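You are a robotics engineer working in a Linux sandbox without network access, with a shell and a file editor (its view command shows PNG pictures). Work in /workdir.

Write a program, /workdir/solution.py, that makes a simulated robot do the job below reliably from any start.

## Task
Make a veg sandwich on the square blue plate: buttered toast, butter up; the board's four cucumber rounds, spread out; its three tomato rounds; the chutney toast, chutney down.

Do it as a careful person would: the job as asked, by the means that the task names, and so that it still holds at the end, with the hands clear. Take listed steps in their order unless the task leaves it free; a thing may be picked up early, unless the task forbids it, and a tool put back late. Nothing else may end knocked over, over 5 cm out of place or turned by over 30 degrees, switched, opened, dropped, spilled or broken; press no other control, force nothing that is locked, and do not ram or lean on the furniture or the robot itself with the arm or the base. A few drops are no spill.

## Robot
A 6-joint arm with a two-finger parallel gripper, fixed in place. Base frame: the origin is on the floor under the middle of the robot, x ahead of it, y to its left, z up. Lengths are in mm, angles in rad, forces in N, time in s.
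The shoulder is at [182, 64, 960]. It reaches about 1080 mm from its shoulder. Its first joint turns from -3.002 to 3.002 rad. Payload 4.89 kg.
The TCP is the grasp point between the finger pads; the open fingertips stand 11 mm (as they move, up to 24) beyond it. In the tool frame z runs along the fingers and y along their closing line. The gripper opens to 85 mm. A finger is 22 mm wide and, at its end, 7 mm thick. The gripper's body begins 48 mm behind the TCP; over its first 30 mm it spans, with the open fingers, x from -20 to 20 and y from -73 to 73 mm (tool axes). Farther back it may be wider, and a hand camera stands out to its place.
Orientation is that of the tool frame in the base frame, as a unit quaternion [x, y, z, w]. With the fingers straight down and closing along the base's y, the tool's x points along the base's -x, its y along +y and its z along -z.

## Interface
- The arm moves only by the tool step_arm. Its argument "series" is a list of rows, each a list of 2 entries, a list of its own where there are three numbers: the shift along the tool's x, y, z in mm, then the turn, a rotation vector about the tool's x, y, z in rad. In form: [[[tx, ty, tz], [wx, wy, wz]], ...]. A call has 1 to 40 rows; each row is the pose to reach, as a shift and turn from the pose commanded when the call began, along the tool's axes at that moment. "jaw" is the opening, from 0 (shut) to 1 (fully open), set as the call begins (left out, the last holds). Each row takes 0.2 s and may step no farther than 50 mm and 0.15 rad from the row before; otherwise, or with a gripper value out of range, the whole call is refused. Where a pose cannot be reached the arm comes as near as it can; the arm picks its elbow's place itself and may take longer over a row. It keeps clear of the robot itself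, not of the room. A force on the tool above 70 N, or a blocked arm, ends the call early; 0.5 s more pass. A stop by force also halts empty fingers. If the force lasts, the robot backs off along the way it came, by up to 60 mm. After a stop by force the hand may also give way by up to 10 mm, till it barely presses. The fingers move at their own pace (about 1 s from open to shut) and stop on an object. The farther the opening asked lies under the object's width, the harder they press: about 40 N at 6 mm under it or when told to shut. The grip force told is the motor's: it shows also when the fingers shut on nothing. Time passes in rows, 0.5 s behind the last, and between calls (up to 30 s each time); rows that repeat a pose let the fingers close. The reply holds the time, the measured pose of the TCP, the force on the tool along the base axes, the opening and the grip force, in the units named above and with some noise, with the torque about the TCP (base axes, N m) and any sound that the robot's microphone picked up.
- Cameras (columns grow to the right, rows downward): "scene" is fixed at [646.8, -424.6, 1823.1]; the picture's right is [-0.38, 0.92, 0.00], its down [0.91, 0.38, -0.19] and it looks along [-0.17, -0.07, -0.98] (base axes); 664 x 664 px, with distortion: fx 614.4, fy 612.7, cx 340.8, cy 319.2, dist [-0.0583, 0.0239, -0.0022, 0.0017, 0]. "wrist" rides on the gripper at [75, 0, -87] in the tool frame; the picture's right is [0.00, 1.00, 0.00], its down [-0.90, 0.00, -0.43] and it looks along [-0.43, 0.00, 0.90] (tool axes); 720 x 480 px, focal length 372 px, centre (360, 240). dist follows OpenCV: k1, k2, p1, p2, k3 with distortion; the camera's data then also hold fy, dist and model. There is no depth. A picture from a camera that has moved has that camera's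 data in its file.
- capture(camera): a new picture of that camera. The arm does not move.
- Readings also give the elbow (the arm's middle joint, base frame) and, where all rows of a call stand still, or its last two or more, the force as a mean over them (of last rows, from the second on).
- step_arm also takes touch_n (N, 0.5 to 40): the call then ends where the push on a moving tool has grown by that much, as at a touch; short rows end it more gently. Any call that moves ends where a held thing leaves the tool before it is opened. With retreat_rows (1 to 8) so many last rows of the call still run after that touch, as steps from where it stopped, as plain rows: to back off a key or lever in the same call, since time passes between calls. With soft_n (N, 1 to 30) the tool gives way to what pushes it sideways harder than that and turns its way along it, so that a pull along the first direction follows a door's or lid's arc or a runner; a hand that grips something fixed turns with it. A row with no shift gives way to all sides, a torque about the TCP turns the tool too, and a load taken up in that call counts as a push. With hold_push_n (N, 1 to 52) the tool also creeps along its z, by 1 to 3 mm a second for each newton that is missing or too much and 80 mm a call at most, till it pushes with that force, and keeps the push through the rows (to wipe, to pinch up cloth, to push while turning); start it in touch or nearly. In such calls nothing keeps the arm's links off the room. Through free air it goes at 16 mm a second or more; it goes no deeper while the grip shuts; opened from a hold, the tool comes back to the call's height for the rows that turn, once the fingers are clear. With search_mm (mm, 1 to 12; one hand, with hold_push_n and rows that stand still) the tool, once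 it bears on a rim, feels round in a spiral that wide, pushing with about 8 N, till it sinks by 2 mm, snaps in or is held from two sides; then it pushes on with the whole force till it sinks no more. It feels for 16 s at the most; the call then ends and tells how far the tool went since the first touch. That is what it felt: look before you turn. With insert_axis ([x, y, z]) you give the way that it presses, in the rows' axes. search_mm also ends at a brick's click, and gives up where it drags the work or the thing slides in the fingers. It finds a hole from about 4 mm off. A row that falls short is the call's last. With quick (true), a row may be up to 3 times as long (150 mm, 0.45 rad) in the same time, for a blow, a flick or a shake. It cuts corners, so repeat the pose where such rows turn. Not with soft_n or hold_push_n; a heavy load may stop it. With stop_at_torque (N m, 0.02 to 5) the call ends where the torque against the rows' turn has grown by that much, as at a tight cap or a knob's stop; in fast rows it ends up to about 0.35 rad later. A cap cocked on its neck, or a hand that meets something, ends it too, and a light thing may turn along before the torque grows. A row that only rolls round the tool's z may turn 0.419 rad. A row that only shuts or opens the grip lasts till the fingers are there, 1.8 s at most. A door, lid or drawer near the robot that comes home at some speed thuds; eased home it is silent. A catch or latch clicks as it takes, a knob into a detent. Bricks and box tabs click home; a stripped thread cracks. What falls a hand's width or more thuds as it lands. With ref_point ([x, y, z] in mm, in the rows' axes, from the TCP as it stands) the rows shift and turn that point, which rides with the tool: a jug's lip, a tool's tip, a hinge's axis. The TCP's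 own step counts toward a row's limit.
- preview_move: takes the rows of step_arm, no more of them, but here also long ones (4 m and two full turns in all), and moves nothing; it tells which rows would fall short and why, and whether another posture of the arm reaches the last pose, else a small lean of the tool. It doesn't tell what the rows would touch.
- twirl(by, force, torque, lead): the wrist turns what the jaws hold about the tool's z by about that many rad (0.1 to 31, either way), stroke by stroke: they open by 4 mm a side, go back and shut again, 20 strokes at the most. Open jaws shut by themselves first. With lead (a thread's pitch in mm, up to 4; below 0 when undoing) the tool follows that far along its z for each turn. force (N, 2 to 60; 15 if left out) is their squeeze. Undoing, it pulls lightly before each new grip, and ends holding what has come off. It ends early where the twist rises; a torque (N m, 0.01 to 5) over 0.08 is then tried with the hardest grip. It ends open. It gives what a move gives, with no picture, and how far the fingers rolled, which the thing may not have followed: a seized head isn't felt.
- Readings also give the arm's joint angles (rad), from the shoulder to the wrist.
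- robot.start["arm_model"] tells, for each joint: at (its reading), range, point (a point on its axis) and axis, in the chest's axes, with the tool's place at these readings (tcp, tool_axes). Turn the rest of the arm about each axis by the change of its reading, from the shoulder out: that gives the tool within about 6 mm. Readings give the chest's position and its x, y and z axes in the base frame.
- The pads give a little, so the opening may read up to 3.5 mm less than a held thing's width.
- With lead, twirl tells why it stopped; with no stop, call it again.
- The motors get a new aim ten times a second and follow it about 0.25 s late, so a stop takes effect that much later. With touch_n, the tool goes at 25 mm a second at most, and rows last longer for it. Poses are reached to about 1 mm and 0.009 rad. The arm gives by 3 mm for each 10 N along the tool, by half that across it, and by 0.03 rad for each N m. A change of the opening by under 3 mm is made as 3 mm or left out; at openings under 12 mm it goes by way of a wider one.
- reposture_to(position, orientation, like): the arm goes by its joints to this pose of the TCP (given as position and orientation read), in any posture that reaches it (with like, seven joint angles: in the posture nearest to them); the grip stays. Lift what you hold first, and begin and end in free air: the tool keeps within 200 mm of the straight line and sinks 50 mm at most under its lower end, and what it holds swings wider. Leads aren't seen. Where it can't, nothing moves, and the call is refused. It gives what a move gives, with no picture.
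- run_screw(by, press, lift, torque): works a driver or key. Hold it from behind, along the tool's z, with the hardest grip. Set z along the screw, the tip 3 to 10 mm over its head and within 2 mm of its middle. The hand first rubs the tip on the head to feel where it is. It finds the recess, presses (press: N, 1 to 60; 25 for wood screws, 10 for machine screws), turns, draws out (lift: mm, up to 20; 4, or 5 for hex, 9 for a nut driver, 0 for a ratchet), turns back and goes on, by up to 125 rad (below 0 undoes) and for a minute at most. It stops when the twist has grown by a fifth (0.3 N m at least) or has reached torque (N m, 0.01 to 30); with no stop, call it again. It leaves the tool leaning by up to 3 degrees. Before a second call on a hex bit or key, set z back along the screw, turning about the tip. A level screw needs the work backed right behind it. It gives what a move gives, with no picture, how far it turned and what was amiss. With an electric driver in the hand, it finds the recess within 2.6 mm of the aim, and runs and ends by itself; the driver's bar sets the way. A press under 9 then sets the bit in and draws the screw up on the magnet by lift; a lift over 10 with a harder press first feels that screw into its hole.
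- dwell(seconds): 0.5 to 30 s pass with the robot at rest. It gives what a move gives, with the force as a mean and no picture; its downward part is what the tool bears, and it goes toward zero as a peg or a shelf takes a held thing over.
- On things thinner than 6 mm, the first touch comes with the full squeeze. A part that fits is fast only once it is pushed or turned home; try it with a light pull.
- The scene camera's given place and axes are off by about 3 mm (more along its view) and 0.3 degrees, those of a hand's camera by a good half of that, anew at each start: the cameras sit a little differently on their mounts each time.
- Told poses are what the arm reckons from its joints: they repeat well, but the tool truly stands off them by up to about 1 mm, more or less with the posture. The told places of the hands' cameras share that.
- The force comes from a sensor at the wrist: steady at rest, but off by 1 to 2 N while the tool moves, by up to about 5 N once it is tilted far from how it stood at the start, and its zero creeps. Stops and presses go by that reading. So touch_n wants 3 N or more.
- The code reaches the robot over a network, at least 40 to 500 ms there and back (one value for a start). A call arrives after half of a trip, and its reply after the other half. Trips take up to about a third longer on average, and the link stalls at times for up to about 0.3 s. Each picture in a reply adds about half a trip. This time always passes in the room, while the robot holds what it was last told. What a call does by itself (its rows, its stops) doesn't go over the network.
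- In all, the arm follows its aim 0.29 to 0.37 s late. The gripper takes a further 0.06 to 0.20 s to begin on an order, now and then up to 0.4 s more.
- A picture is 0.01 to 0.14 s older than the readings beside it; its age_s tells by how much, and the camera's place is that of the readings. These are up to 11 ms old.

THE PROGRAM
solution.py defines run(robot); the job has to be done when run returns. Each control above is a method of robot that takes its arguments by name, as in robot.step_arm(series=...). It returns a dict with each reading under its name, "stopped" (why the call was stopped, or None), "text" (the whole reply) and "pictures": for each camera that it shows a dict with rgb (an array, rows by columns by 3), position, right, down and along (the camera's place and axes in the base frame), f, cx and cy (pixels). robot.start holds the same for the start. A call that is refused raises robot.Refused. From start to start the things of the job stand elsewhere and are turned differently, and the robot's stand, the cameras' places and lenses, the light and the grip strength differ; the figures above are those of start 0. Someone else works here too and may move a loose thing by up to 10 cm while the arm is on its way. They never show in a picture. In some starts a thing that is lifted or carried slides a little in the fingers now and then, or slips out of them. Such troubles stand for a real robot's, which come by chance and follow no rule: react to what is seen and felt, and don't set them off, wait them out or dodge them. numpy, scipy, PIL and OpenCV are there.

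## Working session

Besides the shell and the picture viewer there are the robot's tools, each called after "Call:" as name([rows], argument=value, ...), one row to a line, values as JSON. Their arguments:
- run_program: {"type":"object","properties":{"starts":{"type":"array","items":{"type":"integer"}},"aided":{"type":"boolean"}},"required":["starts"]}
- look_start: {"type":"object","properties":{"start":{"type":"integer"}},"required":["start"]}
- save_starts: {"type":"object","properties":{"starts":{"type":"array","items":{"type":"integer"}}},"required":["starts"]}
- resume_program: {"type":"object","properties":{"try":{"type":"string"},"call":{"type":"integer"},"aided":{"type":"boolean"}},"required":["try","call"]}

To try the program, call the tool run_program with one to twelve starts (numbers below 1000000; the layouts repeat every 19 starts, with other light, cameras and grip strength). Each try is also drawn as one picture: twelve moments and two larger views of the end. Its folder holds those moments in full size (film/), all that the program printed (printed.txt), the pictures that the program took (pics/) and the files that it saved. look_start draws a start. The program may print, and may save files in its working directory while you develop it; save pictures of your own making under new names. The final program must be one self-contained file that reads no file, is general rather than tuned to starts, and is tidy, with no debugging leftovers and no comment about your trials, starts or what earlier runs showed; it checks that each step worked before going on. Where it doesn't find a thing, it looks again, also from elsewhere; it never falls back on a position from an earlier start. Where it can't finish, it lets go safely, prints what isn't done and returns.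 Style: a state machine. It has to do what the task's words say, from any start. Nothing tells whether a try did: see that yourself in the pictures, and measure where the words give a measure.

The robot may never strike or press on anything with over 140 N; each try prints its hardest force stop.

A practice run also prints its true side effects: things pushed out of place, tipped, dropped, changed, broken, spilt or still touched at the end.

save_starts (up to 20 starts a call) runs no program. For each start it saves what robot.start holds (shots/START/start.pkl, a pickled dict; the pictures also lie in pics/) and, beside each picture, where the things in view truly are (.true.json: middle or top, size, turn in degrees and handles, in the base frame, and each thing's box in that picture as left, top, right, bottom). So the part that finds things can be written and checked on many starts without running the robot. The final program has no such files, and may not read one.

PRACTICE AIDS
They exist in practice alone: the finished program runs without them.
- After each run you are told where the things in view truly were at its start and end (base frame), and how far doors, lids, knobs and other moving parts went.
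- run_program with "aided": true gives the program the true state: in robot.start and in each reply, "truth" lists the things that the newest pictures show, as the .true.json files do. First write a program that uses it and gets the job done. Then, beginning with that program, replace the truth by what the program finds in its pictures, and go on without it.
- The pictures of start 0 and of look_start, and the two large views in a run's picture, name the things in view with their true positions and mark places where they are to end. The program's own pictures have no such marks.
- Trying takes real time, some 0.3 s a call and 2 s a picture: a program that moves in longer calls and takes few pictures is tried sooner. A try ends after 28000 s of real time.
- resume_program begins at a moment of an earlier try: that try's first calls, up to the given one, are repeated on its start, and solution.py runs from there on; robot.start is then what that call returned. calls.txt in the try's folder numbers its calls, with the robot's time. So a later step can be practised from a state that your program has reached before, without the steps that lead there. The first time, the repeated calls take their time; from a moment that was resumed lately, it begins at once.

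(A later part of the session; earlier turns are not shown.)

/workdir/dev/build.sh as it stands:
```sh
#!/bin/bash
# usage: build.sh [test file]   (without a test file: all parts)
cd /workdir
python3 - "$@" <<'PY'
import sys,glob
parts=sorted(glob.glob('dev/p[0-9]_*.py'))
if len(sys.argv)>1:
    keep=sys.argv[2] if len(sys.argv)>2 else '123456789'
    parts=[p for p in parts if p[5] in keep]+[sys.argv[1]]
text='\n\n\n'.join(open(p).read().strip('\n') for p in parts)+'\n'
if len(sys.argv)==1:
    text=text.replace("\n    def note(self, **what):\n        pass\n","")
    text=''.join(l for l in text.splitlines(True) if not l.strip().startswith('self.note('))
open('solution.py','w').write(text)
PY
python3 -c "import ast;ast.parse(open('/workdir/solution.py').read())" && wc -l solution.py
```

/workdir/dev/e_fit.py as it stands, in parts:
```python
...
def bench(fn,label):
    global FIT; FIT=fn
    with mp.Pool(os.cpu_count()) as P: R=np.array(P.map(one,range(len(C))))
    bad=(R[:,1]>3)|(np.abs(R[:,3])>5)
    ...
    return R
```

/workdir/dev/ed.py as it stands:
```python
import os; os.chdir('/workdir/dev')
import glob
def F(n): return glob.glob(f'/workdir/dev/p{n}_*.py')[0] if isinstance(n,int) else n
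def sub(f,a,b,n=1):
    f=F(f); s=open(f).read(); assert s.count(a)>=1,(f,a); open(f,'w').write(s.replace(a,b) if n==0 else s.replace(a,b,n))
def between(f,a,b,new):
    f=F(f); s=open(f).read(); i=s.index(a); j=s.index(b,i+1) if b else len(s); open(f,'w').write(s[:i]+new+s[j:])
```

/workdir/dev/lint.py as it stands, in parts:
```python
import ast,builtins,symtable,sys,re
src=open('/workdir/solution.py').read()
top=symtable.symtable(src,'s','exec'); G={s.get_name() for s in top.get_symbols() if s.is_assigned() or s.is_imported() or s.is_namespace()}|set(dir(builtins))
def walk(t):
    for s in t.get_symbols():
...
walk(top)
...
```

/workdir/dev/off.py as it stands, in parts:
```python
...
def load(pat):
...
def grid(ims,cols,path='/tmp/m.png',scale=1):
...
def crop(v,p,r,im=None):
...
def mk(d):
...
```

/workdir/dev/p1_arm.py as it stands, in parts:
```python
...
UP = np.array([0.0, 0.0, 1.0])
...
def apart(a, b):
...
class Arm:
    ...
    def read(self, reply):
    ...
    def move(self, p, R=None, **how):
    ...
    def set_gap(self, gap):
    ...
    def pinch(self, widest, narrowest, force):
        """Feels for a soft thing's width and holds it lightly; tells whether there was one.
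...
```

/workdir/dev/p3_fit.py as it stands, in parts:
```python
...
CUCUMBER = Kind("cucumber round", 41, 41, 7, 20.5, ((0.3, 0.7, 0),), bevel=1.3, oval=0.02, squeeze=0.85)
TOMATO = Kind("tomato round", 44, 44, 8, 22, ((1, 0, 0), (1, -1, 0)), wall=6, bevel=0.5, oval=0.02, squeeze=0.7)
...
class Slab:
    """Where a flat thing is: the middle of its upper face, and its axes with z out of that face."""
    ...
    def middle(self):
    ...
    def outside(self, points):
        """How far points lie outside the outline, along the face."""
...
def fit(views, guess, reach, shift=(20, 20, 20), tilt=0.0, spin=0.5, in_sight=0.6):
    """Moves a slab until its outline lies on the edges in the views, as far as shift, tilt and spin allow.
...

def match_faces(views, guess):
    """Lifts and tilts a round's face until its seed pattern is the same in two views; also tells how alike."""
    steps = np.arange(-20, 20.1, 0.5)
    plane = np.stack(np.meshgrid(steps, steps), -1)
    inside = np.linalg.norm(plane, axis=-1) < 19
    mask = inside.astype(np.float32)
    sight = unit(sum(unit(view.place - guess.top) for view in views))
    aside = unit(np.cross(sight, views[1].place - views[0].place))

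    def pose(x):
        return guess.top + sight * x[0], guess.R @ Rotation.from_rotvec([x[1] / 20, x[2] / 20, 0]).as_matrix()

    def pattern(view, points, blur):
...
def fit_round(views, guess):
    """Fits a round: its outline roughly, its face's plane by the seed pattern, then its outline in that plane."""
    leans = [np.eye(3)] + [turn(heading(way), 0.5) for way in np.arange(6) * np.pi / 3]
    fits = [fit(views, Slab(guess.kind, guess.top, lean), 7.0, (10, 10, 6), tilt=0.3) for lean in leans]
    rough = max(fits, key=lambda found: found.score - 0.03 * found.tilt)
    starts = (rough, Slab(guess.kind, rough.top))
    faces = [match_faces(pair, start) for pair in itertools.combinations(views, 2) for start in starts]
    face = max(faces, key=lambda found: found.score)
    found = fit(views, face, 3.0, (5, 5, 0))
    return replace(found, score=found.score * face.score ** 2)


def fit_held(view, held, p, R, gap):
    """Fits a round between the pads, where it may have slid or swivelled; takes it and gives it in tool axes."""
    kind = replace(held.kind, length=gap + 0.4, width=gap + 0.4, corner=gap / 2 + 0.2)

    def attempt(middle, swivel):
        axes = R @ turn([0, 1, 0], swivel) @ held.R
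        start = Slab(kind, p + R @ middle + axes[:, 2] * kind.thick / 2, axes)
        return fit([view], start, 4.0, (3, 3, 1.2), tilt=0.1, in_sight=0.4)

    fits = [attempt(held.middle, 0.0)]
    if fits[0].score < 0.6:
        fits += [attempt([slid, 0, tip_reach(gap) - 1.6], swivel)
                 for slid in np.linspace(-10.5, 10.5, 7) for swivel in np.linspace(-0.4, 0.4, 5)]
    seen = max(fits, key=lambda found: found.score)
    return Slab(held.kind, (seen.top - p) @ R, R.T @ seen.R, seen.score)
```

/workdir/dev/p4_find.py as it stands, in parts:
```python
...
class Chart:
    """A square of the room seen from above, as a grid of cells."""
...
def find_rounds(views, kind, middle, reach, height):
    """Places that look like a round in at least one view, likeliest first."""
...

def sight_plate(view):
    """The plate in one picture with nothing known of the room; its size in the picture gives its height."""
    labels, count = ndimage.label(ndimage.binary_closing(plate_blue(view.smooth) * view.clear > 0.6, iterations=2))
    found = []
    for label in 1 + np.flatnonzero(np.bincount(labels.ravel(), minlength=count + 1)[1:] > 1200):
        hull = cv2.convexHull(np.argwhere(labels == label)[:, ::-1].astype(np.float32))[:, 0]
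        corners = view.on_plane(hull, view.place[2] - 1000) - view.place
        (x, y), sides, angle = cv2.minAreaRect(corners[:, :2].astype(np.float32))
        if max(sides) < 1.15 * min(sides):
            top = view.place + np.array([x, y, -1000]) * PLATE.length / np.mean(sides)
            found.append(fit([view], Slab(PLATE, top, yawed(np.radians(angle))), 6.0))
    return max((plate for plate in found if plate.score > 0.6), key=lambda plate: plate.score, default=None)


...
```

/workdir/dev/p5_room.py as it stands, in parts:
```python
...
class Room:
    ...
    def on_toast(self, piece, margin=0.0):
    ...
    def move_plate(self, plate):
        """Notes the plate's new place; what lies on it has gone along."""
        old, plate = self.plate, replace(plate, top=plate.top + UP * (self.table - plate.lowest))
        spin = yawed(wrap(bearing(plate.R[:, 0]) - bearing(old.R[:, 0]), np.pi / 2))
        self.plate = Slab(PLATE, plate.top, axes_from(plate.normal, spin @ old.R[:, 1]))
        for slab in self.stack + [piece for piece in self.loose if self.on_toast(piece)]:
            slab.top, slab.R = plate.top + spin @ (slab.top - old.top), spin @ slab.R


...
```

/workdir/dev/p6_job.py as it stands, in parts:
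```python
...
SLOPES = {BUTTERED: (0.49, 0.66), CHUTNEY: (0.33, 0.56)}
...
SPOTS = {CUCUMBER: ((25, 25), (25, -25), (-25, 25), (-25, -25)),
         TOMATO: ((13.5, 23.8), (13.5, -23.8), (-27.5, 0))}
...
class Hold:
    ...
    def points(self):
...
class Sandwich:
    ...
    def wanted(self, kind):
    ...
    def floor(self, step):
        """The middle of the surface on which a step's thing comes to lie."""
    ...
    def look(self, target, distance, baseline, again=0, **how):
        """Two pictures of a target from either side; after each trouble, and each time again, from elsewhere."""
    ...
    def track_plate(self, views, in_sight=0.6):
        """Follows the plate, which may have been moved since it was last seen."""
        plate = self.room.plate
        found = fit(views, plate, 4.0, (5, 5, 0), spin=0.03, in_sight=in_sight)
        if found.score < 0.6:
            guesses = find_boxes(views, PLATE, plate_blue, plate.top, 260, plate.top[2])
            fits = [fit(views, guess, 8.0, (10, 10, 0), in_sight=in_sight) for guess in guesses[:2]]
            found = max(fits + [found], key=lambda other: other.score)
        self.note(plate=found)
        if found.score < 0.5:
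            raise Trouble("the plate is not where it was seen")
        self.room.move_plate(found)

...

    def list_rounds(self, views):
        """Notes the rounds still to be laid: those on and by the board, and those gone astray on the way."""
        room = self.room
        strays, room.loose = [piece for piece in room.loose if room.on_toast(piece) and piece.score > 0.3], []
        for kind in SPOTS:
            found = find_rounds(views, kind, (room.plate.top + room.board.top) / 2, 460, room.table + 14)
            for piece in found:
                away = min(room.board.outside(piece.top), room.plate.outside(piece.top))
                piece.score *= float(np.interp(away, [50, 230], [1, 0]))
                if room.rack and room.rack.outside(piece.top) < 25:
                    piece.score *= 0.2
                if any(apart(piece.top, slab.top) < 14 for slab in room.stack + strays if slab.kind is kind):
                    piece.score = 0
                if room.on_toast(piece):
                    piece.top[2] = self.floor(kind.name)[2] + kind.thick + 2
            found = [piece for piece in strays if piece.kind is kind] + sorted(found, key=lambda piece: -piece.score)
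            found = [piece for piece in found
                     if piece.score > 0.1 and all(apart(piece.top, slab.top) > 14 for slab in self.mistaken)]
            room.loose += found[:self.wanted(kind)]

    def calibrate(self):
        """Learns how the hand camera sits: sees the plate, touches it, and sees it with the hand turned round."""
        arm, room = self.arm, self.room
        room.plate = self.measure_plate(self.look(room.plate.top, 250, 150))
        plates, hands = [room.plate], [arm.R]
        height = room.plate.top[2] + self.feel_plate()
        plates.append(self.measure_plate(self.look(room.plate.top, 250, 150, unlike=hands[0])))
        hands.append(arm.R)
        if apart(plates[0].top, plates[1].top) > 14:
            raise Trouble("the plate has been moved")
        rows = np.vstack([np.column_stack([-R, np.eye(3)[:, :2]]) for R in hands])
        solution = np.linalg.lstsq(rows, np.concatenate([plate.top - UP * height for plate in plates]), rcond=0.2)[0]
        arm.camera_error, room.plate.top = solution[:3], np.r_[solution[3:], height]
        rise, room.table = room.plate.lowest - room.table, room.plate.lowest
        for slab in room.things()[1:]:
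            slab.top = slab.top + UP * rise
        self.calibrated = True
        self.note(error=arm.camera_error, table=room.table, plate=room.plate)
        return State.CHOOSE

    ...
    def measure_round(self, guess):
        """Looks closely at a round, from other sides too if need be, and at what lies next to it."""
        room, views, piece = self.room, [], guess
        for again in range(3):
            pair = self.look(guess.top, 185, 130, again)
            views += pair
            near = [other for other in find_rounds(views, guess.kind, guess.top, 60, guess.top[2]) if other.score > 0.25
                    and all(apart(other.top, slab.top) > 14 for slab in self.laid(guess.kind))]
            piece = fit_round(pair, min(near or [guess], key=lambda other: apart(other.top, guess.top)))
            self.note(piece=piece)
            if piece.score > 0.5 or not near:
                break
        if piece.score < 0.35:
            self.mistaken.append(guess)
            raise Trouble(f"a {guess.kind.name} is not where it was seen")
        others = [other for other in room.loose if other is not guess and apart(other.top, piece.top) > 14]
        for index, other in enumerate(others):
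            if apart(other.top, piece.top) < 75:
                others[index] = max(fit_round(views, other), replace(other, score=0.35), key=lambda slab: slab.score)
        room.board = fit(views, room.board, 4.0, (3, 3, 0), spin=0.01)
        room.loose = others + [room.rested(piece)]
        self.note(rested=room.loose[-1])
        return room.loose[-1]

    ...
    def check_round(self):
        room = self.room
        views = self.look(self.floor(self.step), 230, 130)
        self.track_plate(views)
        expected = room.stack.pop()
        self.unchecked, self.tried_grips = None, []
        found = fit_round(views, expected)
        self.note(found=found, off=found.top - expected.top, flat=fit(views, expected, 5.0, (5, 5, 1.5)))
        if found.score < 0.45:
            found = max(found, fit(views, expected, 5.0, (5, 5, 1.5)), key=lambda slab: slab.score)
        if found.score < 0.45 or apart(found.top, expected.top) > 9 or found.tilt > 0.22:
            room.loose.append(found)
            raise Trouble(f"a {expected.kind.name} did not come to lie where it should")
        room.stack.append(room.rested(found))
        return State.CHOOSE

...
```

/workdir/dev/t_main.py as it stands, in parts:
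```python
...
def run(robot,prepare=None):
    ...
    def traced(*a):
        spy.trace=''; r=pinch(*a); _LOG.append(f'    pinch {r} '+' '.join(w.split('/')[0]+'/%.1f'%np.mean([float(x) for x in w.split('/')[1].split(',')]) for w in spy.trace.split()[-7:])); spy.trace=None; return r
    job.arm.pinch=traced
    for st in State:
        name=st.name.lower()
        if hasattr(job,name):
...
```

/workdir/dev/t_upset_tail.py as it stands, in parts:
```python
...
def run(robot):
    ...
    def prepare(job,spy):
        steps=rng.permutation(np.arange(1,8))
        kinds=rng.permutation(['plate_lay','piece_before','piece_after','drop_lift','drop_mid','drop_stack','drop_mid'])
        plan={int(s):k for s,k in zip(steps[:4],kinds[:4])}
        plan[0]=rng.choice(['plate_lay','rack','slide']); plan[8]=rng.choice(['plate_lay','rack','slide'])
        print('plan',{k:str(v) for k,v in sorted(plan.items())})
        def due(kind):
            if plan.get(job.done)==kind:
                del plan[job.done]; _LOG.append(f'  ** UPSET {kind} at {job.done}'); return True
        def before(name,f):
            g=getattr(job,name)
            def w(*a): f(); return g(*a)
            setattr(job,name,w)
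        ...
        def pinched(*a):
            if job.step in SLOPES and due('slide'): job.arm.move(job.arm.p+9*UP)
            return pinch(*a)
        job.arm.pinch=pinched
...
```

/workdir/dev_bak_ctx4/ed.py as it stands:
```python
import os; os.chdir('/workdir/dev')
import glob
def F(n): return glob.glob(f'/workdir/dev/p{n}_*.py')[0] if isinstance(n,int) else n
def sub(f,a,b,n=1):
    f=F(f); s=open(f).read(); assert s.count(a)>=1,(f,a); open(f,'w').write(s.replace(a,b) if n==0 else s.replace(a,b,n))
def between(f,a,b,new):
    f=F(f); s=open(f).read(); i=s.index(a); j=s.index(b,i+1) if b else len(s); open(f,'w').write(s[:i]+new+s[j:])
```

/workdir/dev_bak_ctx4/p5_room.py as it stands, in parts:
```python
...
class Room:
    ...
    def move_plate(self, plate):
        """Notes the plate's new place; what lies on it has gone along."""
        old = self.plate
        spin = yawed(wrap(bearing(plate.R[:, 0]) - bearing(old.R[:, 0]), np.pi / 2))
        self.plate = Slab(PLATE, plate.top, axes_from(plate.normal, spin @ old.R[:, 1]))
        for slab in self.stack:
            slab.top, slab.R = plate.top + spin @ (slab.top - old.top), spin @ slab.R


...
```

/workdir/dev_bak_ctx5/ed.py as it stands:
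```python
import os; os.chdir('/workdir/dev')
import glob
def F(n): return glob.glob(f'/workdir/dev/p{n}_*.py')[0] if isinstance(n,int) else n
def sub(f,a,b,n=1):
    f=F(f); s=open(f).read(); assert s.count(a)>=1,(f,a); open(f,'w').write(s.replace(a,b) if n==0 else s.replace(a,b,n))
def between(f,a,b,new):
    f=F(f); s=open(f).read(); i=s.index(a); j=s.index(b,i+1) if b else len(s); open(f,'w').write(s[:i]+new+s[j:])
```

```bash
cd /workdir; python3 - <<'EOF'
exec(open('/workdir/dev/ed.py').read())
sub(3,'def match_faces(views, guess):','def match_faces(views, guess, radius):')
sub(3,'inside = np.linalg.norm(plane, axis=-1) < 19','inside = np.linalg.norm(plane, axis=-1) < radius')
between(3,'    starts = (rough, Slab(guess.kind, rough.top))','def fit_held','''    best = replace(rough, score=0.0)
    for radius, found in itertools.product((19, 14), (rough, Slab(guess.kind, rough.top))):
        for _ in range(2):
            face = match_faces(views, found, radius)
            found, radius = fit(views, face, 3.0, (5, 5, 0)), 18
            best = max(best, replace(found, score=found.score * face.score ** 2), key=lambda slab: slab.score)
            if face.score > 0.93:
                return best
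    return best


''')
sub(3,'"""Fits a round: its outline roughly, its face\'s plane by the seed pattern, then its outline in that plane."""','"""Fits a round in two views: its outline roughly, its plane by the seed pattern, then its outline again."""')
sub(6,"max(fit_round(views, other), replace","max(fit_round(pair, other), replace")
EOF
cat > /tmp/b3.py <<'EOF'
exec(open('/workdir/dev/e_fit.py').read())
bench(fit_round,'now')
EOF
OMP_NUM_THREADS=1 OPENBLAS_NUM_THREADS=1 python3 /tmp/b3.py
```

```text
now n 133 bad 7 bad&score>.5 0 score<.5 7 score<.35 5 xy95 1.7 tilt95 5.2 t 0.27
    ['56:20tl t30 e2/-11 s0.08', '42:45cs t0 e1/7 s0.27', '56:18tl t30 e2/-8 s0.12', '74:81cs t17 e0/-9 s0.49', '74:103cs t16 e2/-8 s0.42', '74:110tl t30 e4/17 s0.07', '75:32tl t30 e2/-9 s0.10']
```

```bash
cd /workdir; python3 - <<'EOF'
exec(open('/workdir/dev/ed.py').read())
sub(4,'def sight_plate(view):','''def find_fallen(views, kind, floor, laid):
    """The rounds that lie on the sandwich besides the laid ones, even on top of them; best first."""
    def new(found, known):
        return found.score > 0.4 and all(np.linalg.norm(found.top - slab.top) > 5.5 for slab in known)

    starts = Chart(floor, 56, 14).points.reshape(-1, 3) + UP * (floor[2] + kind.thick + 4)
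    fits = [fit(views, Slab(kind, top), 9.0, (10, 10, 6), tilt=0.2) for top in starts]
    tried, fallen = list(laid), []
    for rough in sorted(fits, key=lambda found: -found.score):
        if new(rough, tried) and len(tried) < len(laid) + 6:
            tried.append(rough)
            found = fit_round(views, rough)
            if new(found, laid + fallen) and found.top[2] > floor[2] + 3:
                fallen.append(found)
    return sorted(fallen, key=lambda found: -found.score)


def sight_plate(view):''')
EOF
cat > /tmp/b4.py <<'EOF'
exec(open('/workdir/dev/off.py').read())
import multiprocessing as mp
cv2.setNumThreads(1)
rng=np.random.default_rng(1); C=[]
for f in sorted(glob.glob('/workdir/runs/02[789]_*/data.pkl')):
    D=pickle.load(open(f,'rb'))
    for i,(a,b) in enumerate(zip(D,D[1:])):
        if a['tag']==b['tag']=='check_round':
            toast=[t for t in a['truth'] if t['name']=='buttered toast']
            if not toast: continue
            fl=np.array(toast[0]['centre'])+[0,0,6.5]
            T={tuple(t['centre']):t for t in a['truth']+b['truth'] if ' round' in t['name'] and apart(np.array(t['centre']),fl)<75 and t['centre'][2]>779}
            T=list(T.values())
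            if not T: continue
            kind=TOMATO if any('tomato' in t['name'] for t in T) else CUCUMBER
            odd=[t for t in T if min(t['tilt'],180-t['tilt'])>5 or t['centre'][2]>(791 if 'tomato' in t['name'] else 783)]
            if odd or rng.random()<0.2: C.append((f[14:25],i,a,b,fl+UP*7*(kind is TOMATO),kind,T,odd))
def one(k):
    n,i,a,b,fl,kind,T,odd=C[k]
    mine=[t for t in T if kind.name in t['name']]
    gone=odd or ([mine[k%len(mine)]] if k%2 else [])
    laid=[Slab(TOMATO if 'tomato' in t['name'] else CUCUMBER,np.array(t['centre'])+UP*(4 if 'tomato' in t['name'] else 3.5)) for t in T if not any(t is g for g in gone)]
    t0=time.process_time(); F=find_fallen([mk(a),mk(b)],kind,fl,laid)
    hit=[min([apart(f.middle,np.array(g['centre'])) for f in F]+[99])<4 for g in gone]
    false=[f for f in F if min([apart(f.middle,np.array(g['centre'])) for g in gone]+[99])>=4]
    return f"{n[-2:]}:{i}{kind.name[0]}{'*' if odd else ''}",hit,[(round(f.score,2),(f.top-fl).round().tolist()) for f in false],time.process_time()-t0
with mp.Pool(2) as P: R=P.map(one,range(len(C)))
print(len(R),'hits',sum(sum(r[1]) for r in R),'of',sum(len(r[1]) for r in R),'t',np.mean([r[3] for r in R]).round(1))
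print([r[:3] for r in R if not all(r[1]) or r[2]]); print([r[0] for r in R if '*' in r[0] and all(r[1])])
EOF
OMP_NUM_THREADS=1 OPENBLAS_NUM_THREADS=1 python3 /tmp/b4.py
```

```text
41 hits 30 of 31 t 1.3
[('74:114c*', [False, True], [])]
['40:56t*', '40:74t*', '55:60t*', '56:62t*', '74:61c*', '74:81c*', '74:92c*', '74:103c*']
```

```bash
cd /workdir; python3 - <<'EOF'
exec(open('/workdir/dev/ed.py').read())
between(6,'    def list_rounds(self, views):','    def calibrate(self):','''    def list_rounds(self, views):
        """Notes the rounds still to be laid: any that fell on the sandwich, and those on and by the board."""
        room = self.room
        room.loose = []
        for kind in SPOTS:
            fallen = self.fallen(kind) if self.step == kind.name else []
            known = [slab for slab in room.stack + fallen if slab.kind is kind]
            found = []
            for piece in find_rounds(views, kind, (room.plate.top + room.board.top) / 2, 460, room.table + 14):
                away = min(room.board.outside(piece.top), room.plate.outside(piece.top))
                piece.score *= float(np.interp(away, [50, 230], [1, 0]))
                if room.rack and room.rack.outside(piece.top) < 25:
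                    piece.score *= 0.2
                if piece.score > 0.1 and not room.on_toast(piece) and all(apart(piece.top, k.top) > 14 for k in known):
                    found.append(piece)
            for piece, mistake in itertools.product(found, self.mistaken):
                piece.score *= 0.3 if apart(piece.top, mistake.top) < 14 else 1
            room.loose += (fallen + sorted(found, key=lambda piece: -piece.score))[:self.wanted(kind)]

    def fallen(self, kind):
        floor = self.floor(kind.name)
        return find_fallen(self.look(floor, 230, 130), kind, floor, self.room.stack)

''')
sub(6,'''            room.loose.append(found)
''','')
sub(6,'''        if found.score < 0.45:
            found = max(found, fit(views, expected, 5.0, (5, 5, 1.5)), key=lambda slab: slab.score)
        if found.score < 0.45 or apart(found.top, expected.top) > 9 or found.tilt > 0.22:
''','''        if found.score < 0.6:
            flat = fit(views, expected, 5.0, (5, 5, 1.5))
            found = max(found, replace(flat, score=0.75 * flat.score), key=lambda slab: slab.score)
        off = found.top - expected.top
        if found.score < 0.45 or np.hypot(*off[:2]) > 9 or off[2] > 4.5 or found.tilt > 0.22:
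''')
sub(5,'''        for slab in self.stack + [piece for piece in self.loose if self.on_toast(piece)]:
''','''        for slab in self.stack:
''')
EOF
grep -n "self.step" dev/p6_job.py | head -20; cd runs; grep -h "found=" 02[89]_*/log.txt | python3 -c "
import sys,re,numpy as np
z=[eval(re.search(r'off=(\[[^\]]*\])',l)[1])[2] for l in sys.stdin if re.search(r'<err[^>]*> *<err[^>]* t[01] ',l)]
print(len(z),np.percentile(z,[0,1,50,99,100]))"
```

```text
269:            fallen = self.fallen(kind) if self.step == kind.name else []
330:        return State.TAKE_TOAST if self.step in SLOPES else State.TAKE_ROUND
364:        arm, room, name = self.arm, self.room, self.step
420:        arm, name = self.arm, self.step
446:        room, name = self.room, self.step
465:        choices = [piece for piece in room.loose if piece.kind.name == self.step]
467:            raise Trouble(f"a {self.step} is not to be seen")
552:        views = self.look(self.floor(self.step), 230, 130)
126 [-1.75  -1.05   1.28   2.365  2.41 ]
```

```bash
cd /workdir; python3 - <<'EOF'
exec(open('/workdir/dev/ed.py').read())
sub(6,"fallen = self.fallen(kind) if self.step == kind.name else []","fallen = self.fallen(kind) if self.step == kind.name and not self.unchecked else []")
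between(6,'    def fallen(self, kind):','    def calibrate(self):','''    def fallen(self, kind):
        """The rounds out of place on the sandwich; a laid one is struck off where one of them fills its place."""
        room, floor = self.room, self.floor(kind.name)
        fallen = find_fallen(self.look(floor, 230, 130), kind, floor, room.stack)
        for piece, laid in itertools.product(fallen, self.laid(kind)):
            if apart(piece.top, laid.top) < kind.width - 5 and piece.top[2] < laid.top[2] + 3.5 and piece.tilt < 0.1:
                room.stack = [slab for slab in room.stack if slab is not laid]
        return fallen

''')
sub('/workdir/dev/t_upset_tail.py',"['plate_lay','piece_before','piece_after','drop_lift','drop_mid','drop_stack','drop_mid']","['plate_lay','drop_stack','drop_stack','drop_mid','drop_stack']")
sub('/workdir/dev/t_upset_tail.py',"steps[:4],kinds[:4]","steps[:2],kinds[:2]")
sub('/workdir/dev/t_upset_tail.py',"plan[0]=rng.choice(['plate_lay','rack','slide']); plan[8]=rng.choice(['plate_lay','rack','slide'])","plan[int(rng.choice([0,8]))]=rng.choice(['toast_lift','plate_lay'])")
sub('/workdir/dev/t_upset_tail.py',"            return pinch(*a)","""            r=pinch(*a)
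            if r and job.step in SLOPES and due('toast_lift'):
                arm=job.arm; p=arm.p; arm.move(p+25*UP); arm.set_gap(arm.gap+6); arm.set_gap(arm.gap-6)
            return r""")
EOF
cat dev/t_main.py dev/t_upset_tail.py > dev/t_upset.py; dev/build.sh dev/t_upset.py; python3 dev/lint.py | grep -v "^unused"
```

```text
1730 solution.py
never used __getattr__
never used _time
```

Call:
run_program(starts=[75,74,70,79,80,81,82,83], aided=true)

```text
start 75: the program ran to its end; ended at 786 s after 707 calls; force stops 0; side effects: none; picture: runs/030_start75/film.png
truly, at the start (base frame, mm): buttered toast middle [167.0, -555.0, 816.0], turned -172.0 degrees; cucumber round middle [720.0, -534.0, 775.0], turned 20.0 degrees; cucumber round middle [468.0, -488.0, 763.0], turned -149.0 degrees; cucumber round middle [651.0, -493.0, 763.0], turned 20.0 degrees; cucumber round middle [532.0, -558.0, 775.0], turned 49.0 degrees; tomato round middle [421.0, -674.0, 764.0], turned 76.0 degrees; tomato round middle [642.0, -569.0, 776.0], turned 13.0 degrees; tomato round middle [794.0, -539.0, 774.0], turned -134.0 degrees; chutney toast middle [175.0, -611.0, 816.0], turned -172.0 degrees; square blue plate middle [350.0, -558.0, 764.0], turned -96.0 degrees; toast rack middle [171.0, -583.0, 784.0], turned -172.0 degrees; steel chutney spoon middle [129.0, -838.0, 766.0], turned 84.0 degrees; bread slice middle [282.0, -838.0, 786.0]; bread slice middle [280.0, -841.0, 773.0]; plate of spare bread middle [280.0, -840.0, 769.0], turned 40.0 degrees
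truly, at the end (base frame, mm): buttered toast middle [329.0, -535.0, 771.0], turned -6.0 degrees; chutney toast middle [332.0, -534.0, 799.0], turned 175.0 degrees; square blue plate middle [330.0, -535.0, 764.0], turned -96.0 degrees; toast rack middle [171.0, -583.0, 784.0], turned -172.0 degrees; bread slice middle [282.0, -838.0, 786.0]; steel chutney spoon middle [129.0, -838.0, 766.0], turned 84.0 degrees; bread slice middle [280.0, -841.0, 773.0]; plate of spare bread middle [280.0, -840.0, 769.0], turned 40.0 degrees; block of soft butter middle [489.0, -815.0, 777.0]; steel butter dish middle [490.0, -815.0, 767.0], turned 0.0 degrees
plan {0: 'plate_lay', 3: 'drop_stack', 6: 'drop_stack'}
troubles: ['the plate has been moved', 'a cucumber round slipped out of the fingers', 'a tomato round slipped out of the fingers']

start 74: the program ran to its end; ended at 740 s after 593 calls; force stops 0; side effects: none; picture: runs/030_start74/film.png
truly, at the start (base frame, mm): buttered toast middle [251.0, -459.0, 816.0], turned 153.0 degrees; cucumber round middle [825.0, -426.0, 775.0], turned 20.0 degrees; cucumber round middle [570.0, -447.0, 775.0], turned -179.0 degrees; cucumber round middle [387.0, -389.0, 769.0], turned 2.0 degrees; cucumber round middle [645.0, -439.0, 775.0], turned -123.0 degrees; tomato round middle [807.0, -547.0, 776.0], turned 59.0 degrees; tomato round middle [725.0, -566.0, 776.0], turned -127.0 degrees; tomato round middle [547.0, -516.0, 775.0], turned -138.0 degrees; chutney toast middle [225.0, -509.0, 816.0], turned 153.0 degrees; square blue plate middle [418.0, -474.0, 764.0], turned 27.0 degrees; toast rack middle [238.0, -484.0, 784.0], turned 153.0 degrees; steel chutney spoon middle [179.0, -738.0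, 766.0], turned 84.0 degrees; bread slice middle [332.0, -738.0, 786.0]; bread slice middle [330.0, -741.0, 773.0]; plate of spare bread middle [330.0, -740.0, 769.0], turned 40.0 degrees
truly, at the end (base frame, mm): buttered toast middle [418.0, -473.0, 771.0], turned -63.0 degrees; chutney toast middle [418.0, -474.0, 799.0], turned 109.0 degrees; square blue plate middle [418.0, -474.0, 764.0], turned 27.0 degrees; toast rack middle [238.0, -484.0, 784.0], turned 153.0 degrees; bread slice middle [332.0, -738.0, 786.0]; bread slice middle [330.0, -741.0, 773.0]; plate of spare bread middle [330.0, -740.0, 769.0], turned 40.0 degrees; steel chutney spoon middle [179.0, -738.0, 766.0], turned 84.0 degrees; block of soft butter middle [539.0, -715.0, 777.0]; steel butter dish middle [540.0, -715.0, 767.0], turned 0.0 degrees; pale wooden board middle [695.0, -495.0, 766.0], turned 180.0 degrees
plan {0: 'plate_lay', 6: 'drop_stack', 7: 'plate_lay'}
troubles: ['a tomato round slipped out of the fingers']

start 70: the program ran to its end; ended at 817 s after 655 calls; force stops 0; side effects: none; picture: runs/030_start70/film.png
truly, at the start (base frame, mm): buttered toast middle [636.0, 508.0, 816.0], turned 9.0 degrees; cucumber round middle [42.0, 467.0, 775.0], turned 162.0 degrees; cucumber round middle [245.0, 589.0, 775.0], turned -156.0 degrees; cucumber round middle [220.0, 515.0, 775.0], turned -110.0 degrees; cucumber round middle [338.0, 462.0, 763.0], turned 12.0 degrees; tomato round middle [108.0, 551.0, 776.0], turned 153.0 degrees; tomato round middle [8.0, 618.0, 775.0], turned -83.0 degrees; tomato round middle [241.0, 432.0, 764.0], turned -5.0 degrees; chutney toast middle [627.0, 563.0, 816.0], turned 9.0 degrees; square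 blue plate middle [430.0, 547.0, 764.0], turned 3.0 degrees; pale wooden board middle [155.0, 545.0, 766.0], turned 0.0 degrees; steel bowl of green chutney middle [150.0, 722.0, 782.0], turned 180.0 degrees; block of soft butter middle [311.0, 765.0, 777.0]; steel butter dish middle [310.0, 765.0, 767.0], turned 180.0 degrees; toast rack middle [632.0, 535.0, 784.0], turned 9.0 degrees; bread slice middle [518.0, 788.0, 786.0]
truly, at the end (base frame, mm): buttered toast middle [429.0, 547.0, 771.0], turned -177.0 degrees; chutney toast middle [433.0, 547.0, 799.0], turned 3.0 degrees; square blue plate middle [430.0, 547.0, 764.0], turned 3.0 degrees; block of soft butter middle [311.0, 765.0, 777.0]; bread slice middle [518.0, 788.0, 786.0]; steel butter dish middle [310.0, 765.0, 767.0], turned 180.0 degrees; bread slice middle [520.0, 791.0, 773.0]; plate of spare bread middle [520.0, 790.0, 769.0], turned -140.0 degrees; toast rack middle [632.0, 535.0, 784.0], turned 9.0 degrees; pale wooden board middle [155.0, 545.0, 766.0], turned 0.0 degrees; steel bowl of green chutney middle [150.0, 722.0, 782.0], turned 180.0 degrees; steel chutney spoon middle [671.0, 788.0, 766.0], turned -96.0 degrees; cucumber slice middle [479.0, 1001.0, 766.0], turned 66.0 degrees
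plan {2: 'drop_stack', 6: 'drop_mid', 8: 'plate_lay'}
troubles: ['a cucumber round slipped out of the fingers', 'a tomato round slipped out of the fingers']

start 79: the program ran to its end; ended at 862 s after 697 calls; force stops 0; side effects: none; picture: runs/030_start79/film.png
truly, at the start (base frame, mm): buttered toast middle [118.0, -464.0, 816.0], turned 176.0 degrees; cucumber round middle [729.0, -430.0, 775.0], turned -128.0 degrees; cucumber round middle [542.0, -550.0, 775.0], turned 63.0 degrees; cucumber round middle [537.0, -431.0, 775.0], turned 10.0 degrees; cucumber round middle [446.0, -458.0, 774.0], turned 171.0 degrees; tomato round middle [642.0, -534.0, 776.0], turned 163.0 degrees; tomato round middle [418.0, -545.0, 764.0], turned 170.0 degrees; tomato round middle [736.0, -574.0, 776.0], turned 88.0 degrees; chutney toast middle [114.0, -520.0, 816.0], turned 176.0 degrees; square blue plate middle [296.0, -468.0, 764.0], turned 2.0 degrees; toast rack middle [116.0, -492.0, 784.0], turned 176.0 degrees; bread slice middle [232.0, -738.0, 786.0]; bread slice middle [230.0, -741.0, 773.0]; plate of spare bread middle [230.0, -740.0, 769.0], turned 40.0 degrees; steel chutney spoon middle [79.0, -738.0, 766.0], turned 84.0 degrees; block of soft butter middle [439.0, -715.0, 777.0]
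truly, at the end (base frame, mm): buttered toast middle [295.0, -464.0, 771.0], turned -89.0 degrees; chutney toast middle [296.0, -467.0, 799.0], turned 92.0 degrees; square blue plate middle [296.0, -468.0, 764.0], turned 2.0 degrees; toast rack middle [116.0, -492.0, 784.0], turned 176.0 degrees; bread slice middle [232.0, -738.0, 786.0]; bread slice middle [230.0, -741.0, 773.0]; steel chutney spoon middle [79.0, -738.0, 766.0], turned 84.0 degrees; plate of spare bread middle [230.0, -740.0, 769.0], turned 40.0 degrees; block of soft butter middle [439.0, -715.0, 777.0]; steel butter dish middle [440.0, -715.0, 767.0], turned 0.0 degrees
plan {0: 'toast_lift', 1: 'drop_mid', 2: 'drop_stack'}
troubles: ['the buttered toast slipped out of the fingers', 'a cucumber round slipped out of the fingers', 'a cucumber round slipped out of the fingers']

start 80: the program ran to its end; ended at 895 s after 697 calls; force stops 0; side effects: none; picture: runs/030_start80/film.png
truly, at the start (base frame, mm): buttered toast middle [230.0, -463.0, 816.0], turned 179.0 degrees; cucumber round middle [886.0, -371.0, 763.0], turned 71.0 degrees; cucumber round middle [705.0, -530.0, 775.0], turned 68.0 degrees; cucumber round middle [517.0, -556.0, 763.0], turned -54.0 degrees; cucumber round middle [440.0, -396.0, 764.0], turned -133.0 degrees; tomato round middle [836.0, -558.0, 776.0], turned -75.0 degrees; tomato round middle [705.0, -368.0, 764.0], turned 127.0 degrees; tomato round middle [547.0, -472.0, 775.0], turned -42.0 degrees; chutney toast middle [229.0, -519.0, 816.0], turned 179.0 degrees; square blue plate middle [409.0, -467.0, 769.0], turned 86.0 degrees
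truly, at the end (base frame, mm): buttered toast middle [402.0, -493.0, 771.0], turned -4.0 degrees; chutney toast middle [404.0, -494.0, 799.0], turned 176.0 degrees; square blue plate middle [407.0, -495.0, 764.0], turned 86.0 degrees; toast rack middle [230.0, -491.0, 784.0], turned 179.0 degrees; bread slice middle [332.0, -738.0, 786.0]; bread slice middle [330.0, -741.0, 773.0]; plate of spare bread middle [330.0, -740.0, 769.0], turned 40.0 degrees; steel chutney spoon middle [179.0, -738.0, 766.0], turned 84.0 degrees; block of soft butter middle [539.0, -715.0, 777.0]; steel butter dish middle [540.0, -715.0, 767.0], turned 0.0 degrees; pale wooden board middle [695.0, -495.0, 766.0], turned 180.0 degrees
plan {0: 'toast_lift', 1: 'plate_lay', 5: 'drop_stack'}
troubles: ['the buttered toast slipped out of the fingers', 'a tomato round slipped out of the fingers']

start 81: the program ran to its end; ended at 1052 s after 838 calls; force stops 0; side effects: none; picture: runs/030_start81/film.png
truly, at the start (base frame, mm): buttered toast middle [285.0, -417.0, 816.0], turned 177.0 degrees; cucumber round middle [590.0, -386.0, 763.0], turned -15.0 degrees; cucumber round middle [612.0, -563.0, 775.0], turned -85.0 degrees; cucumber round middle [505.0, -404.0, 768.0], turned 120.0 degrees; cucumber round middle [720.0, -565.0, 775.0], turned 60.0 degrees; tomato round middle [686.0, -461.0, 776.0], turned 74.0 degrees; tomato round middle [774.0, -375.0, 764.0], turned -64.0 degrees; tomato round middle [542.0, -563.0, 773.0], turned 130.0 degrees; chutney toast middle [282.0, -473.0, 816.0], turned 177.0 degrees; square blue plate middle [431.0, -501.0, 764.0], turned -179.0 degrees; toast rack middle [283.0, -445.0, 784.0], turned 177.0 degrees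; steel chutney spoon middle [179.0, -738.0, 766.0], turned 84.0 degrees; bread slice middle [332.0, -738.0, 786.0]; bread slice middle [330.0, -741.0, 773.0]; plate of spare bread middle [330.0, -740.0, 769.0], turned 40.0 degrees
truly, at the end (base frame, mm): buttered toast middle [433.0, -500.0, 771.0], turned 1.0 degrees; cucumber round middle [406.0, -475.0, 781.0], turned -60.0 degrees; cucumber round middle [409.0, -526.0, 781.0], turned -82.0 degrees; cucumber round middle [456.0, -475.0, 781.0], turned 107.0 degrees; cucumber round middle [471.0, -530.0, 781.0], turned 57.0 degrees; tomato round middle [456.0, -523.0, 789.0], turned 34.0 degrees; tomato round middle [415.0, -504.0, 789.0], turned -61.0 degrees; tomato round middle [458.0, -513.0, 797.0], turned 133.0 degrees; chutney toast middle [281.0, -473.0, 816.0], turned 177.0 degrees; square blue plate middle [431.0, -501.0, 764.0], turned -179.0 degrees; pale wooden board middle [695.0, -495.0, 766.0], turned -180.0 degrees; toast rack middle [283.0, -445.0, 784.0], turned 177.0 degrees; steel bowl of green chutney middle [700.0, -672.0, 782.0], turned 0.0 degrees; block of soft butter middle [539.0, -715.0, 777.0]; steel butter dish middle [540.0, -715.0, 767.0], turned 0.0 degrees; sugar pot middle [945.0, -440.0, 781.0], turned -180.0 degrees
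plan {1: 'drop_stack', 6: 'drop_stack', 8: 'toast_lift'}
Not done: tomato round, chutney toast. The last trouble: a tomato round is not where it was seen.
troubles: ['a cucumber round slipped out of the fingers', 'a tomato round slipped out of the fingers', 'a tomato round did not come to lie where it should', 'a tomato round did not come to lie where it should', 'a tomato round is not where it was seen', 'a tomato round is not where it was seen', 'a tomato round is not where it was seen', 'a tomato round is not where it was seen', 'a tomato round is not where it was seen', 'a tomato round is not where it was seen', 'a tomato round is not where it was seen', 'a tomato round is not where it was seen', 'a tomato round is not where it was seen']

start 82: the program ran to its end; ended at 808 s after 725 calls; force stops 0; side effects: none; picture: runs/030_start82/film.png
truly, at the start (base frame, mm): buttered toast middle [220.0, -507.0, 816.0], turned 175.0 degrees; cucumber round middle [559.0, -621.0, 775.0], turned -178.0 degrees; cucumber round middle [483.0, -631.0, 772.0], turned -25.0 degrees; cucumber round middle [477.0, -509.0, 774.0], turned -109.0 degrees; cucumber round middle [261.0, -430.0, 763.0], turned 115.0 degrees; tomato round middle [776.0, -624.0, 774.0], turned 78.0 degrees; tomato round middle [543.0, -557.0, 776.0], turned 52.0 degrees; tomato round middle [439.0, -436.0, 764.0], turned -88.0 degrees; chutney toast middle [215.0, -563.0, 816.0], turned 175.0 degrees; square blue plate middle [390.0, -555.0, 764.0], turned -180.0 degrees; toast rack middle [218.0, -535.0, 784.0], turned 175.0 degrees; steel chutney spoon middle [129.0, -788.0, 766.0], turned 84.0 degrees
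truly, at the end (base frame, mm): buttered toast middle [387.0, -555.0, 771.0], turned 0.0 degrees; chutney toast middle [389.0, -554.0, 799.0], turned -179.0 degrees; square blue plate middle [390.0, -556.0, 764.0], turned 180.0 degrees; block of soft butter middle [489.0, -765.0, 777.0]; steel butter dish middle [490.0, -765.0, 767.0], turned 0.0 degrees; bread slice middle [282.0, -788.0, 786.0]; pale wooden board middle [637.0, -542.0, 766.0], turned -179.0 degrees; toast rack middle [218.0, -535.0, 784.0], turned 175.0 degrees; bread slice middle [280.0, -791.0, 773.0]; plate of spare bread middle [280.0, -790.0, 769.0], turned 40.0 degrees; steel bowl of green chutney middle [650.0, -722.0, 782.0], turned 0.0 degrees
plan {0: 'toast_lift', 1: 'drop_stack', 7: 'drop_stack'}
troubles: ['the buttered toast slipped out of the fingers', 'a cucumber round slipped out of the fingers', 'a tomato round slipped out of the fingers']

start 83: the program ran to its end; ended at 803 s after 686 calls; force stops 0; side effects: none; picture: runs/030_start83/film.png
truly, at the start (base frame, mm): buttered toast middle [125.0, -581.0, 816.0], turned -177.0 degrees; cucumber round middle [724.0, -591.0, 763.0], turned -175.0 degrees; cucumber round middle [383.0, -536.0, 763.0], turned -67.0 degrees; cucumber round middle [564.0, -708.0, 775.0], turned 44.0 degrees; cucumber round middle [500.0, -572.0, 775.0], turned -160.0 degrees; tomato round middle [594.0, -533.0, 764.0], turned 74.0 degrees; tomato round middle [375.0, -721.0, 770.0], turned -110.0 degrees; tomato round middle [650.0, -694.0, 776.0], turned 142.0 degrees; chutney toast middle [128.0, -637.0, 816.0], turned -177.0 degrees; square blue plate middle [290.0, -655.0, 764.0], turned 180.0 degrees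; toast rack middle [127.0, -609.0, 784.0], turned -177.0 degrees; pale wooden board middle [545.0, -645.0, 766.0], turned -180.0 degrees; block of soft butter middle [389.0, -865.0, 777.0]; steel butter dish middle [390.0, -865.0, 767.0], turned 0.0 degrees
truly, at the end (base frame, mm): buttered toast middle [285.0, -654.0, 771.0], turned 0.0 degrees; chutney toast middle [286.0, -657.0, 799.0], turned 90.0 degrees; square blue plate middle [290.0, -655.0, 764.0], turned 180.0 degrees; toast rack middle [127.0, -609.0, 784.0], turned -177.0 degrees; bread slice middle [182.0, -888.0, 786.0]; bread slice middle [180.0, -891.0, 773.0]; plate of spare bread middle [180.0, -890.0, 769.0], turned 40.0 degrees; steel chutney spoon middle [29.0, -888.0, 766.0], turned 84.0 degrees; block of soft butter middle [389.0, -865.0, 777.0]; steel butter dish middle [390.0, -865.0, 767.0], turned 0.0 degrees; pale wooden board middle [545.0, -645.0, 766.0], turned -180.0 degrees
plan {0: 'toast_lift', 4: 'drop_stack', 5: 'drop_mid'}
troubles: ['the buttered toast slipped out of the fingers', 'a cucumber round slipped out of the fingers', 'a tomato round slipped out of the fingers']
```

```bash
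cd /workdir; cd runs; awk '/UPSET drop_stack at 6/{f=1} f' 030_start81/log.txt | grep -v "toasts=\|board=\|plate=\|rested=\|recover\|survey\|gap=" | cut -c1-200 | head -48; grep "approach=\|toast=toast" 030_start74/log.txt | cut -c1-200
```

```text
  ** UPSET drop_stack at 6
#436 lay_round (pic 62)
    seen=tomat[417.9, -508.6, 829.7] t23 y-24 s0.40 slid=[13.06, -0.47, 0.66] grip=0.10  <err [2.9, -3.6, 36.7] t11 y-64>
  !! TROUBLE a tomato round slipped out of the fingers
    loose=[t[538, -566]0.97, t[532, -454]0.20]
#459 take_round (pic 70)
    piece=tomat[541.1, -562.6, 774.6] t24 y3 s0.90  <err [-0.9, 0.4, 1.6] t24 y130>
    seen=tomat[541.1, -562.6, 773.0] t24 y3 s0.88 moved=[-0.01, 0.01, -0.01] rim=[-4.0, 0.0, 18.16] normal=[0.11, 0.04, -0.99]  <err [-0.9, 0.4, -0.0] t24 y130>
    pinch True 45.60:45.1/0.0 44.65:44.5/0.3 44.53:44.8/0.2 44.41:44.8/0.4 44.29:44.8/0.1 44.17:44.5/0.7
#499 lay_round (pic 73)
    seen=tomat[408.8, -513.7, 829.5] t7 y-2 s0.68 slid=[-0.16, 0.21, 0.02] grip=0.40  <err [0.8, 0.3, 0.5] t6 y129>
      #505 stopped: stopped in row 4: the force on the tool changed by as much as was aske F=[0.1, 0.1, 1.6] p=[405.6, -515.3, 814.1]
#507 check_round (pic 74)
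    found=tomat[407.8, -513.5, 798.4] t0 y-2 s0.90 off=[-1.06, 0.97, 9.25] flat=tomat[409.9, -514.4, 789.3] t0 y-0 s0.42  <err [-0.2, 0.5, 1.4] t0 y131>  <err [1.9, -0.4, -7.7] t0 y131>
  !! TROUBLE a tomato round did not come to lie where it should
    loose=[t[408, -514]0.89, t[455, -524]0.87, t[532, -460]0.20]
#530 take_round (pic 83)
    piece=tomat[407.7, -514.8, 798.9] t0 y-0 s0.86  <err [-0.3, -0.8, 1.9] t0 y131>
    seen=tomat[406.8, -514.7, 798.9] t0 y-0 s0.94 moved=[-0.97, 0.14, -0.0] rim=[0.0, 0.0, 19.16] normal=[0.0, 0.0, -1.0]  <err [-1.2, -0.7, 1.9] t0 y131>
    pinch True 45.60:45.1/0.1 44.65:45.1/0.1 44.40:44.5/0.3 44.05:44.8/0.2 43.80:44.5/1.1
#555 lay_round (pic 86)
    seen=tomat[455.4, -512.9, 838.5] t1 y2 s0.88 slid=[0.69, 0.65, 0.11] grip=0.40  <err [-1.6, 0.1, 1.5] t0 y133>
#563 check_round (pic 87)
    found=tomat[456.9, -512.7, 798.3] t0 y1 s0.85 off=[0.57, 0.93, 9.11] flat=tomat[455.9, -511.3, 789.2] t0 y-0 s0.34  <err [-1.1, 0.3, 1.3] t0 y133>  <err [-2.1, 1.7, -7.8] t0 y133>
  !! TROUBLE a tomato round did not come to lie where it should
      preview (row 6: joint 6 at its end (1 is at the shoulder); short by 30.0 mm an
    loose=[t[533, -456]0.24, t[959, -558]0.23, t[533, -510]0.20]
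#587 take_round (pic 96)
      preview (row 7: joint 6 at its end (1 is at the shoulder); short by 4.0 mm and
    piece=tomat[526.0, -460.4, 758.5] t3 y-0 s0.22  <err [68.0, 52.6, -38.5] t0 y133>
    piece=tomat[524.0, -453.6, 778.5] t21 y4 s0.13  <err [66.0, 59.4, -18.5] t0 y133>
    piece=tomat[525.7, -460.9, 758.2] t2 y1 s0.28  <err [67.7, 52.1, -38.8] t0 y133>
  !! TROUBLE a tomato round is not where it was seen
    loose=[t[414, -504]0.86, t[456, -513]0.85, t[366, -628]0.19]
#621 take_round (pic 109)
    piece=tomat[456.9, -512.3, 798.5] t1 y-0 s0.77  <err [-1.1, 0.7, 1.5] t0 y133>
#626 take_round (pic 111)
    piece=tomat[372.2, -628.6, 757.6] t1 y-1 s0.12  <err [-42.8, -124.6, -31.4] t0 y-61>
  !! TROUBLE a tomato round is not where it was seen
    loose=[t[414, -504]0.76, t[402, -476]0.43]
#649 take_round (pic 120)
    piece=tomat[414.2, -504.4, 790.7] t0 y-1 s0.77  <err [-0.8, -0.4, 1.7] t0 y-61>
#654 take_round (pic 122)
    piece=tomat[404.2, -477.9, 783.9] t15 y3 s0.32  <err [-10.8, 26.1, -5.1] t0 y-61>
  !! TROUBLE a tomato round is not where it was seen
    loose=[t[532, -506]0.14]
#677 take_round (pic 131)
    piece=tomat[528.6, -456.9, 756.8] t1 y-0 s0.25  <err [70.6, 56.1, -40.2] t0 y133>
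    approach=Approach(side=np.float64(3.141592653589793), skew=0, steeper=0) options=53 plain=[1.57, 3.14, 4.71, 1.57, 4.71]
    toast=toast[417.9, -472.7, 771.3] t0 y-153 s1.00 off=[-0.09, 1.45, 0.1] green=-0.00 mottle=0.20  <err [-0.1, 0.3, 0.3] t0 y-63>
    approach=Approach(side=np.float64(3.141592653589793), skew=-0.14, steeper=0) options=32 plain=[3.14]
    toast=toast[417.9, -474.3, 799.1] t0 y-162 s0.89 off=[0.23, -1.61, -0.05] green=-0.11 mottle=1.89  <err [-0.1, -0.3, 0.1] t180 y109>
```

```bash
cd /workdir; python3 - <<'EOF'
exec(open('/workdir/dev/off.py').read())
D=load('030_start81')
fl=np.array([433,-500,784.5])
ims=[]
for i in (68,94):
    pair=[mk(D[i]),mk(D[i+1])]
    ims+=[cv2.resize(crop(v,fl,130),None,fx=1.2,fy=1.2) for v in pair]
    print(i,D[i]['tag'],[(t['centre'],t['tilt']) for t in D[i]['truth'] if 'tomato round' in t['name']],[(v.place-fl).round() for v in pair])
    starts = Chart(fl, 56, 14).points.reshape(-1, 3) + UP * (fl[2] + 12)
    fits = sorted([fit(pair, Slab(TOMATO, top), 9.0, (10, 10, 6), tilt=0.2) for top in starts],key=lambda f:-f.score)
    seen=[]
    for f in fits:
        if f.score>0.35 and all(np.linalg.norm(f.top-s.top)>3 for s in seen):
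            seen.append(f); g=fit_round(pair,f); print('  ',f.middle.round(),round(np.degrees(f.tilt)),round(f.score,2),'->',g.middle.round(),round(np.degrees(g.tilt)),round(g.score,2))
grid(ims,4)
EOF
```

```text
68 survey [([457.0, -513.0, 789.0], 0), ([415.0, -505.0, 793.0], 11), ([542.0, -563.0, 773.0], 24)] [array([-16.,  96., 217.]), array([-100.,   -2.,  219.])]
   [ 415. -505.  794.] 6 0.88 -> [ 414. -505.  797.] 25 0.19
   [ 456. -513.  790.] 2 0.83 -> [ 456. -513.  791.] 0 0.82
   [ 450. -473.  793.] 3 0.49 -> [ 459. -476.  783.] 1 0.37
   [ 457. -478.  790.] 2 0.44 -> [ 459. -478.  782.] 11 0.36
   [ 457. -475.  792.] 0 0.41 -> [ 459. -478.  782.] 10 0.36
   [ 458. -526.  793.] 8 0.39 -> [ 459. -528.  789.] 18 0.3
   [ 405. -519.  794.] 2 0.37 -> [ 409. -523.  793.] 28 0.22
   [ 457. -464.  792.] 2 0.37 -> [ 460. -468.  782.] 7 0.34
   [ 406. -477.  795.] 3 0.36 -> [ 410. -477.  781.] 28 0.13
94 survey [([456.0, -523.0, 789.0], 0), ([415.0, -504.0, 789.0], 0), ([458.0, -513.0, 797.0], 0)] [array([118.,  52., 201.]), array([ -4.,  89., 223.])]
   [ 415. -502.  792.] 4 0.76 -> [ 415. -504.  789.] 17 0.25
   [ 458. -512.  797.] 2 0.76 -> [ 457. -512.  799.] 9 0.24
   [ 457. -523.  792.] 2 0.5 -> [ 457. -512.  799.] 5 0.22
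   [ 407. -477.  790.] 3 0.49 -> [ 404. -477.  784.] 3 0.26
   [ 459. -478.  791.] 2 0.42 -> [ 456. -478.  783.] 1 0.31
   [ 407. -535.  789.] 4 0.37 -> [ 406. -531.  789.] 29 0.2
   [ 459. -471.  793.] 1 0.36 -> [ 454. -475.  783.] 2 0.4
   [ 472. -530.  793.] 1 0.35 -> [ 470. -528.  789.] 32 0.16
   [ 450. -467.  790.] 1 0.35 -> [ 449. -469.  782.] 5 0.32
   [ 458. -464.  792.] 1 0.35 -> [ 458. -468.  782.] 5 0.27
   [ 405. -461.  791.] 1 0.35 -> [ 400. -466.  782.] 21 0.18
```

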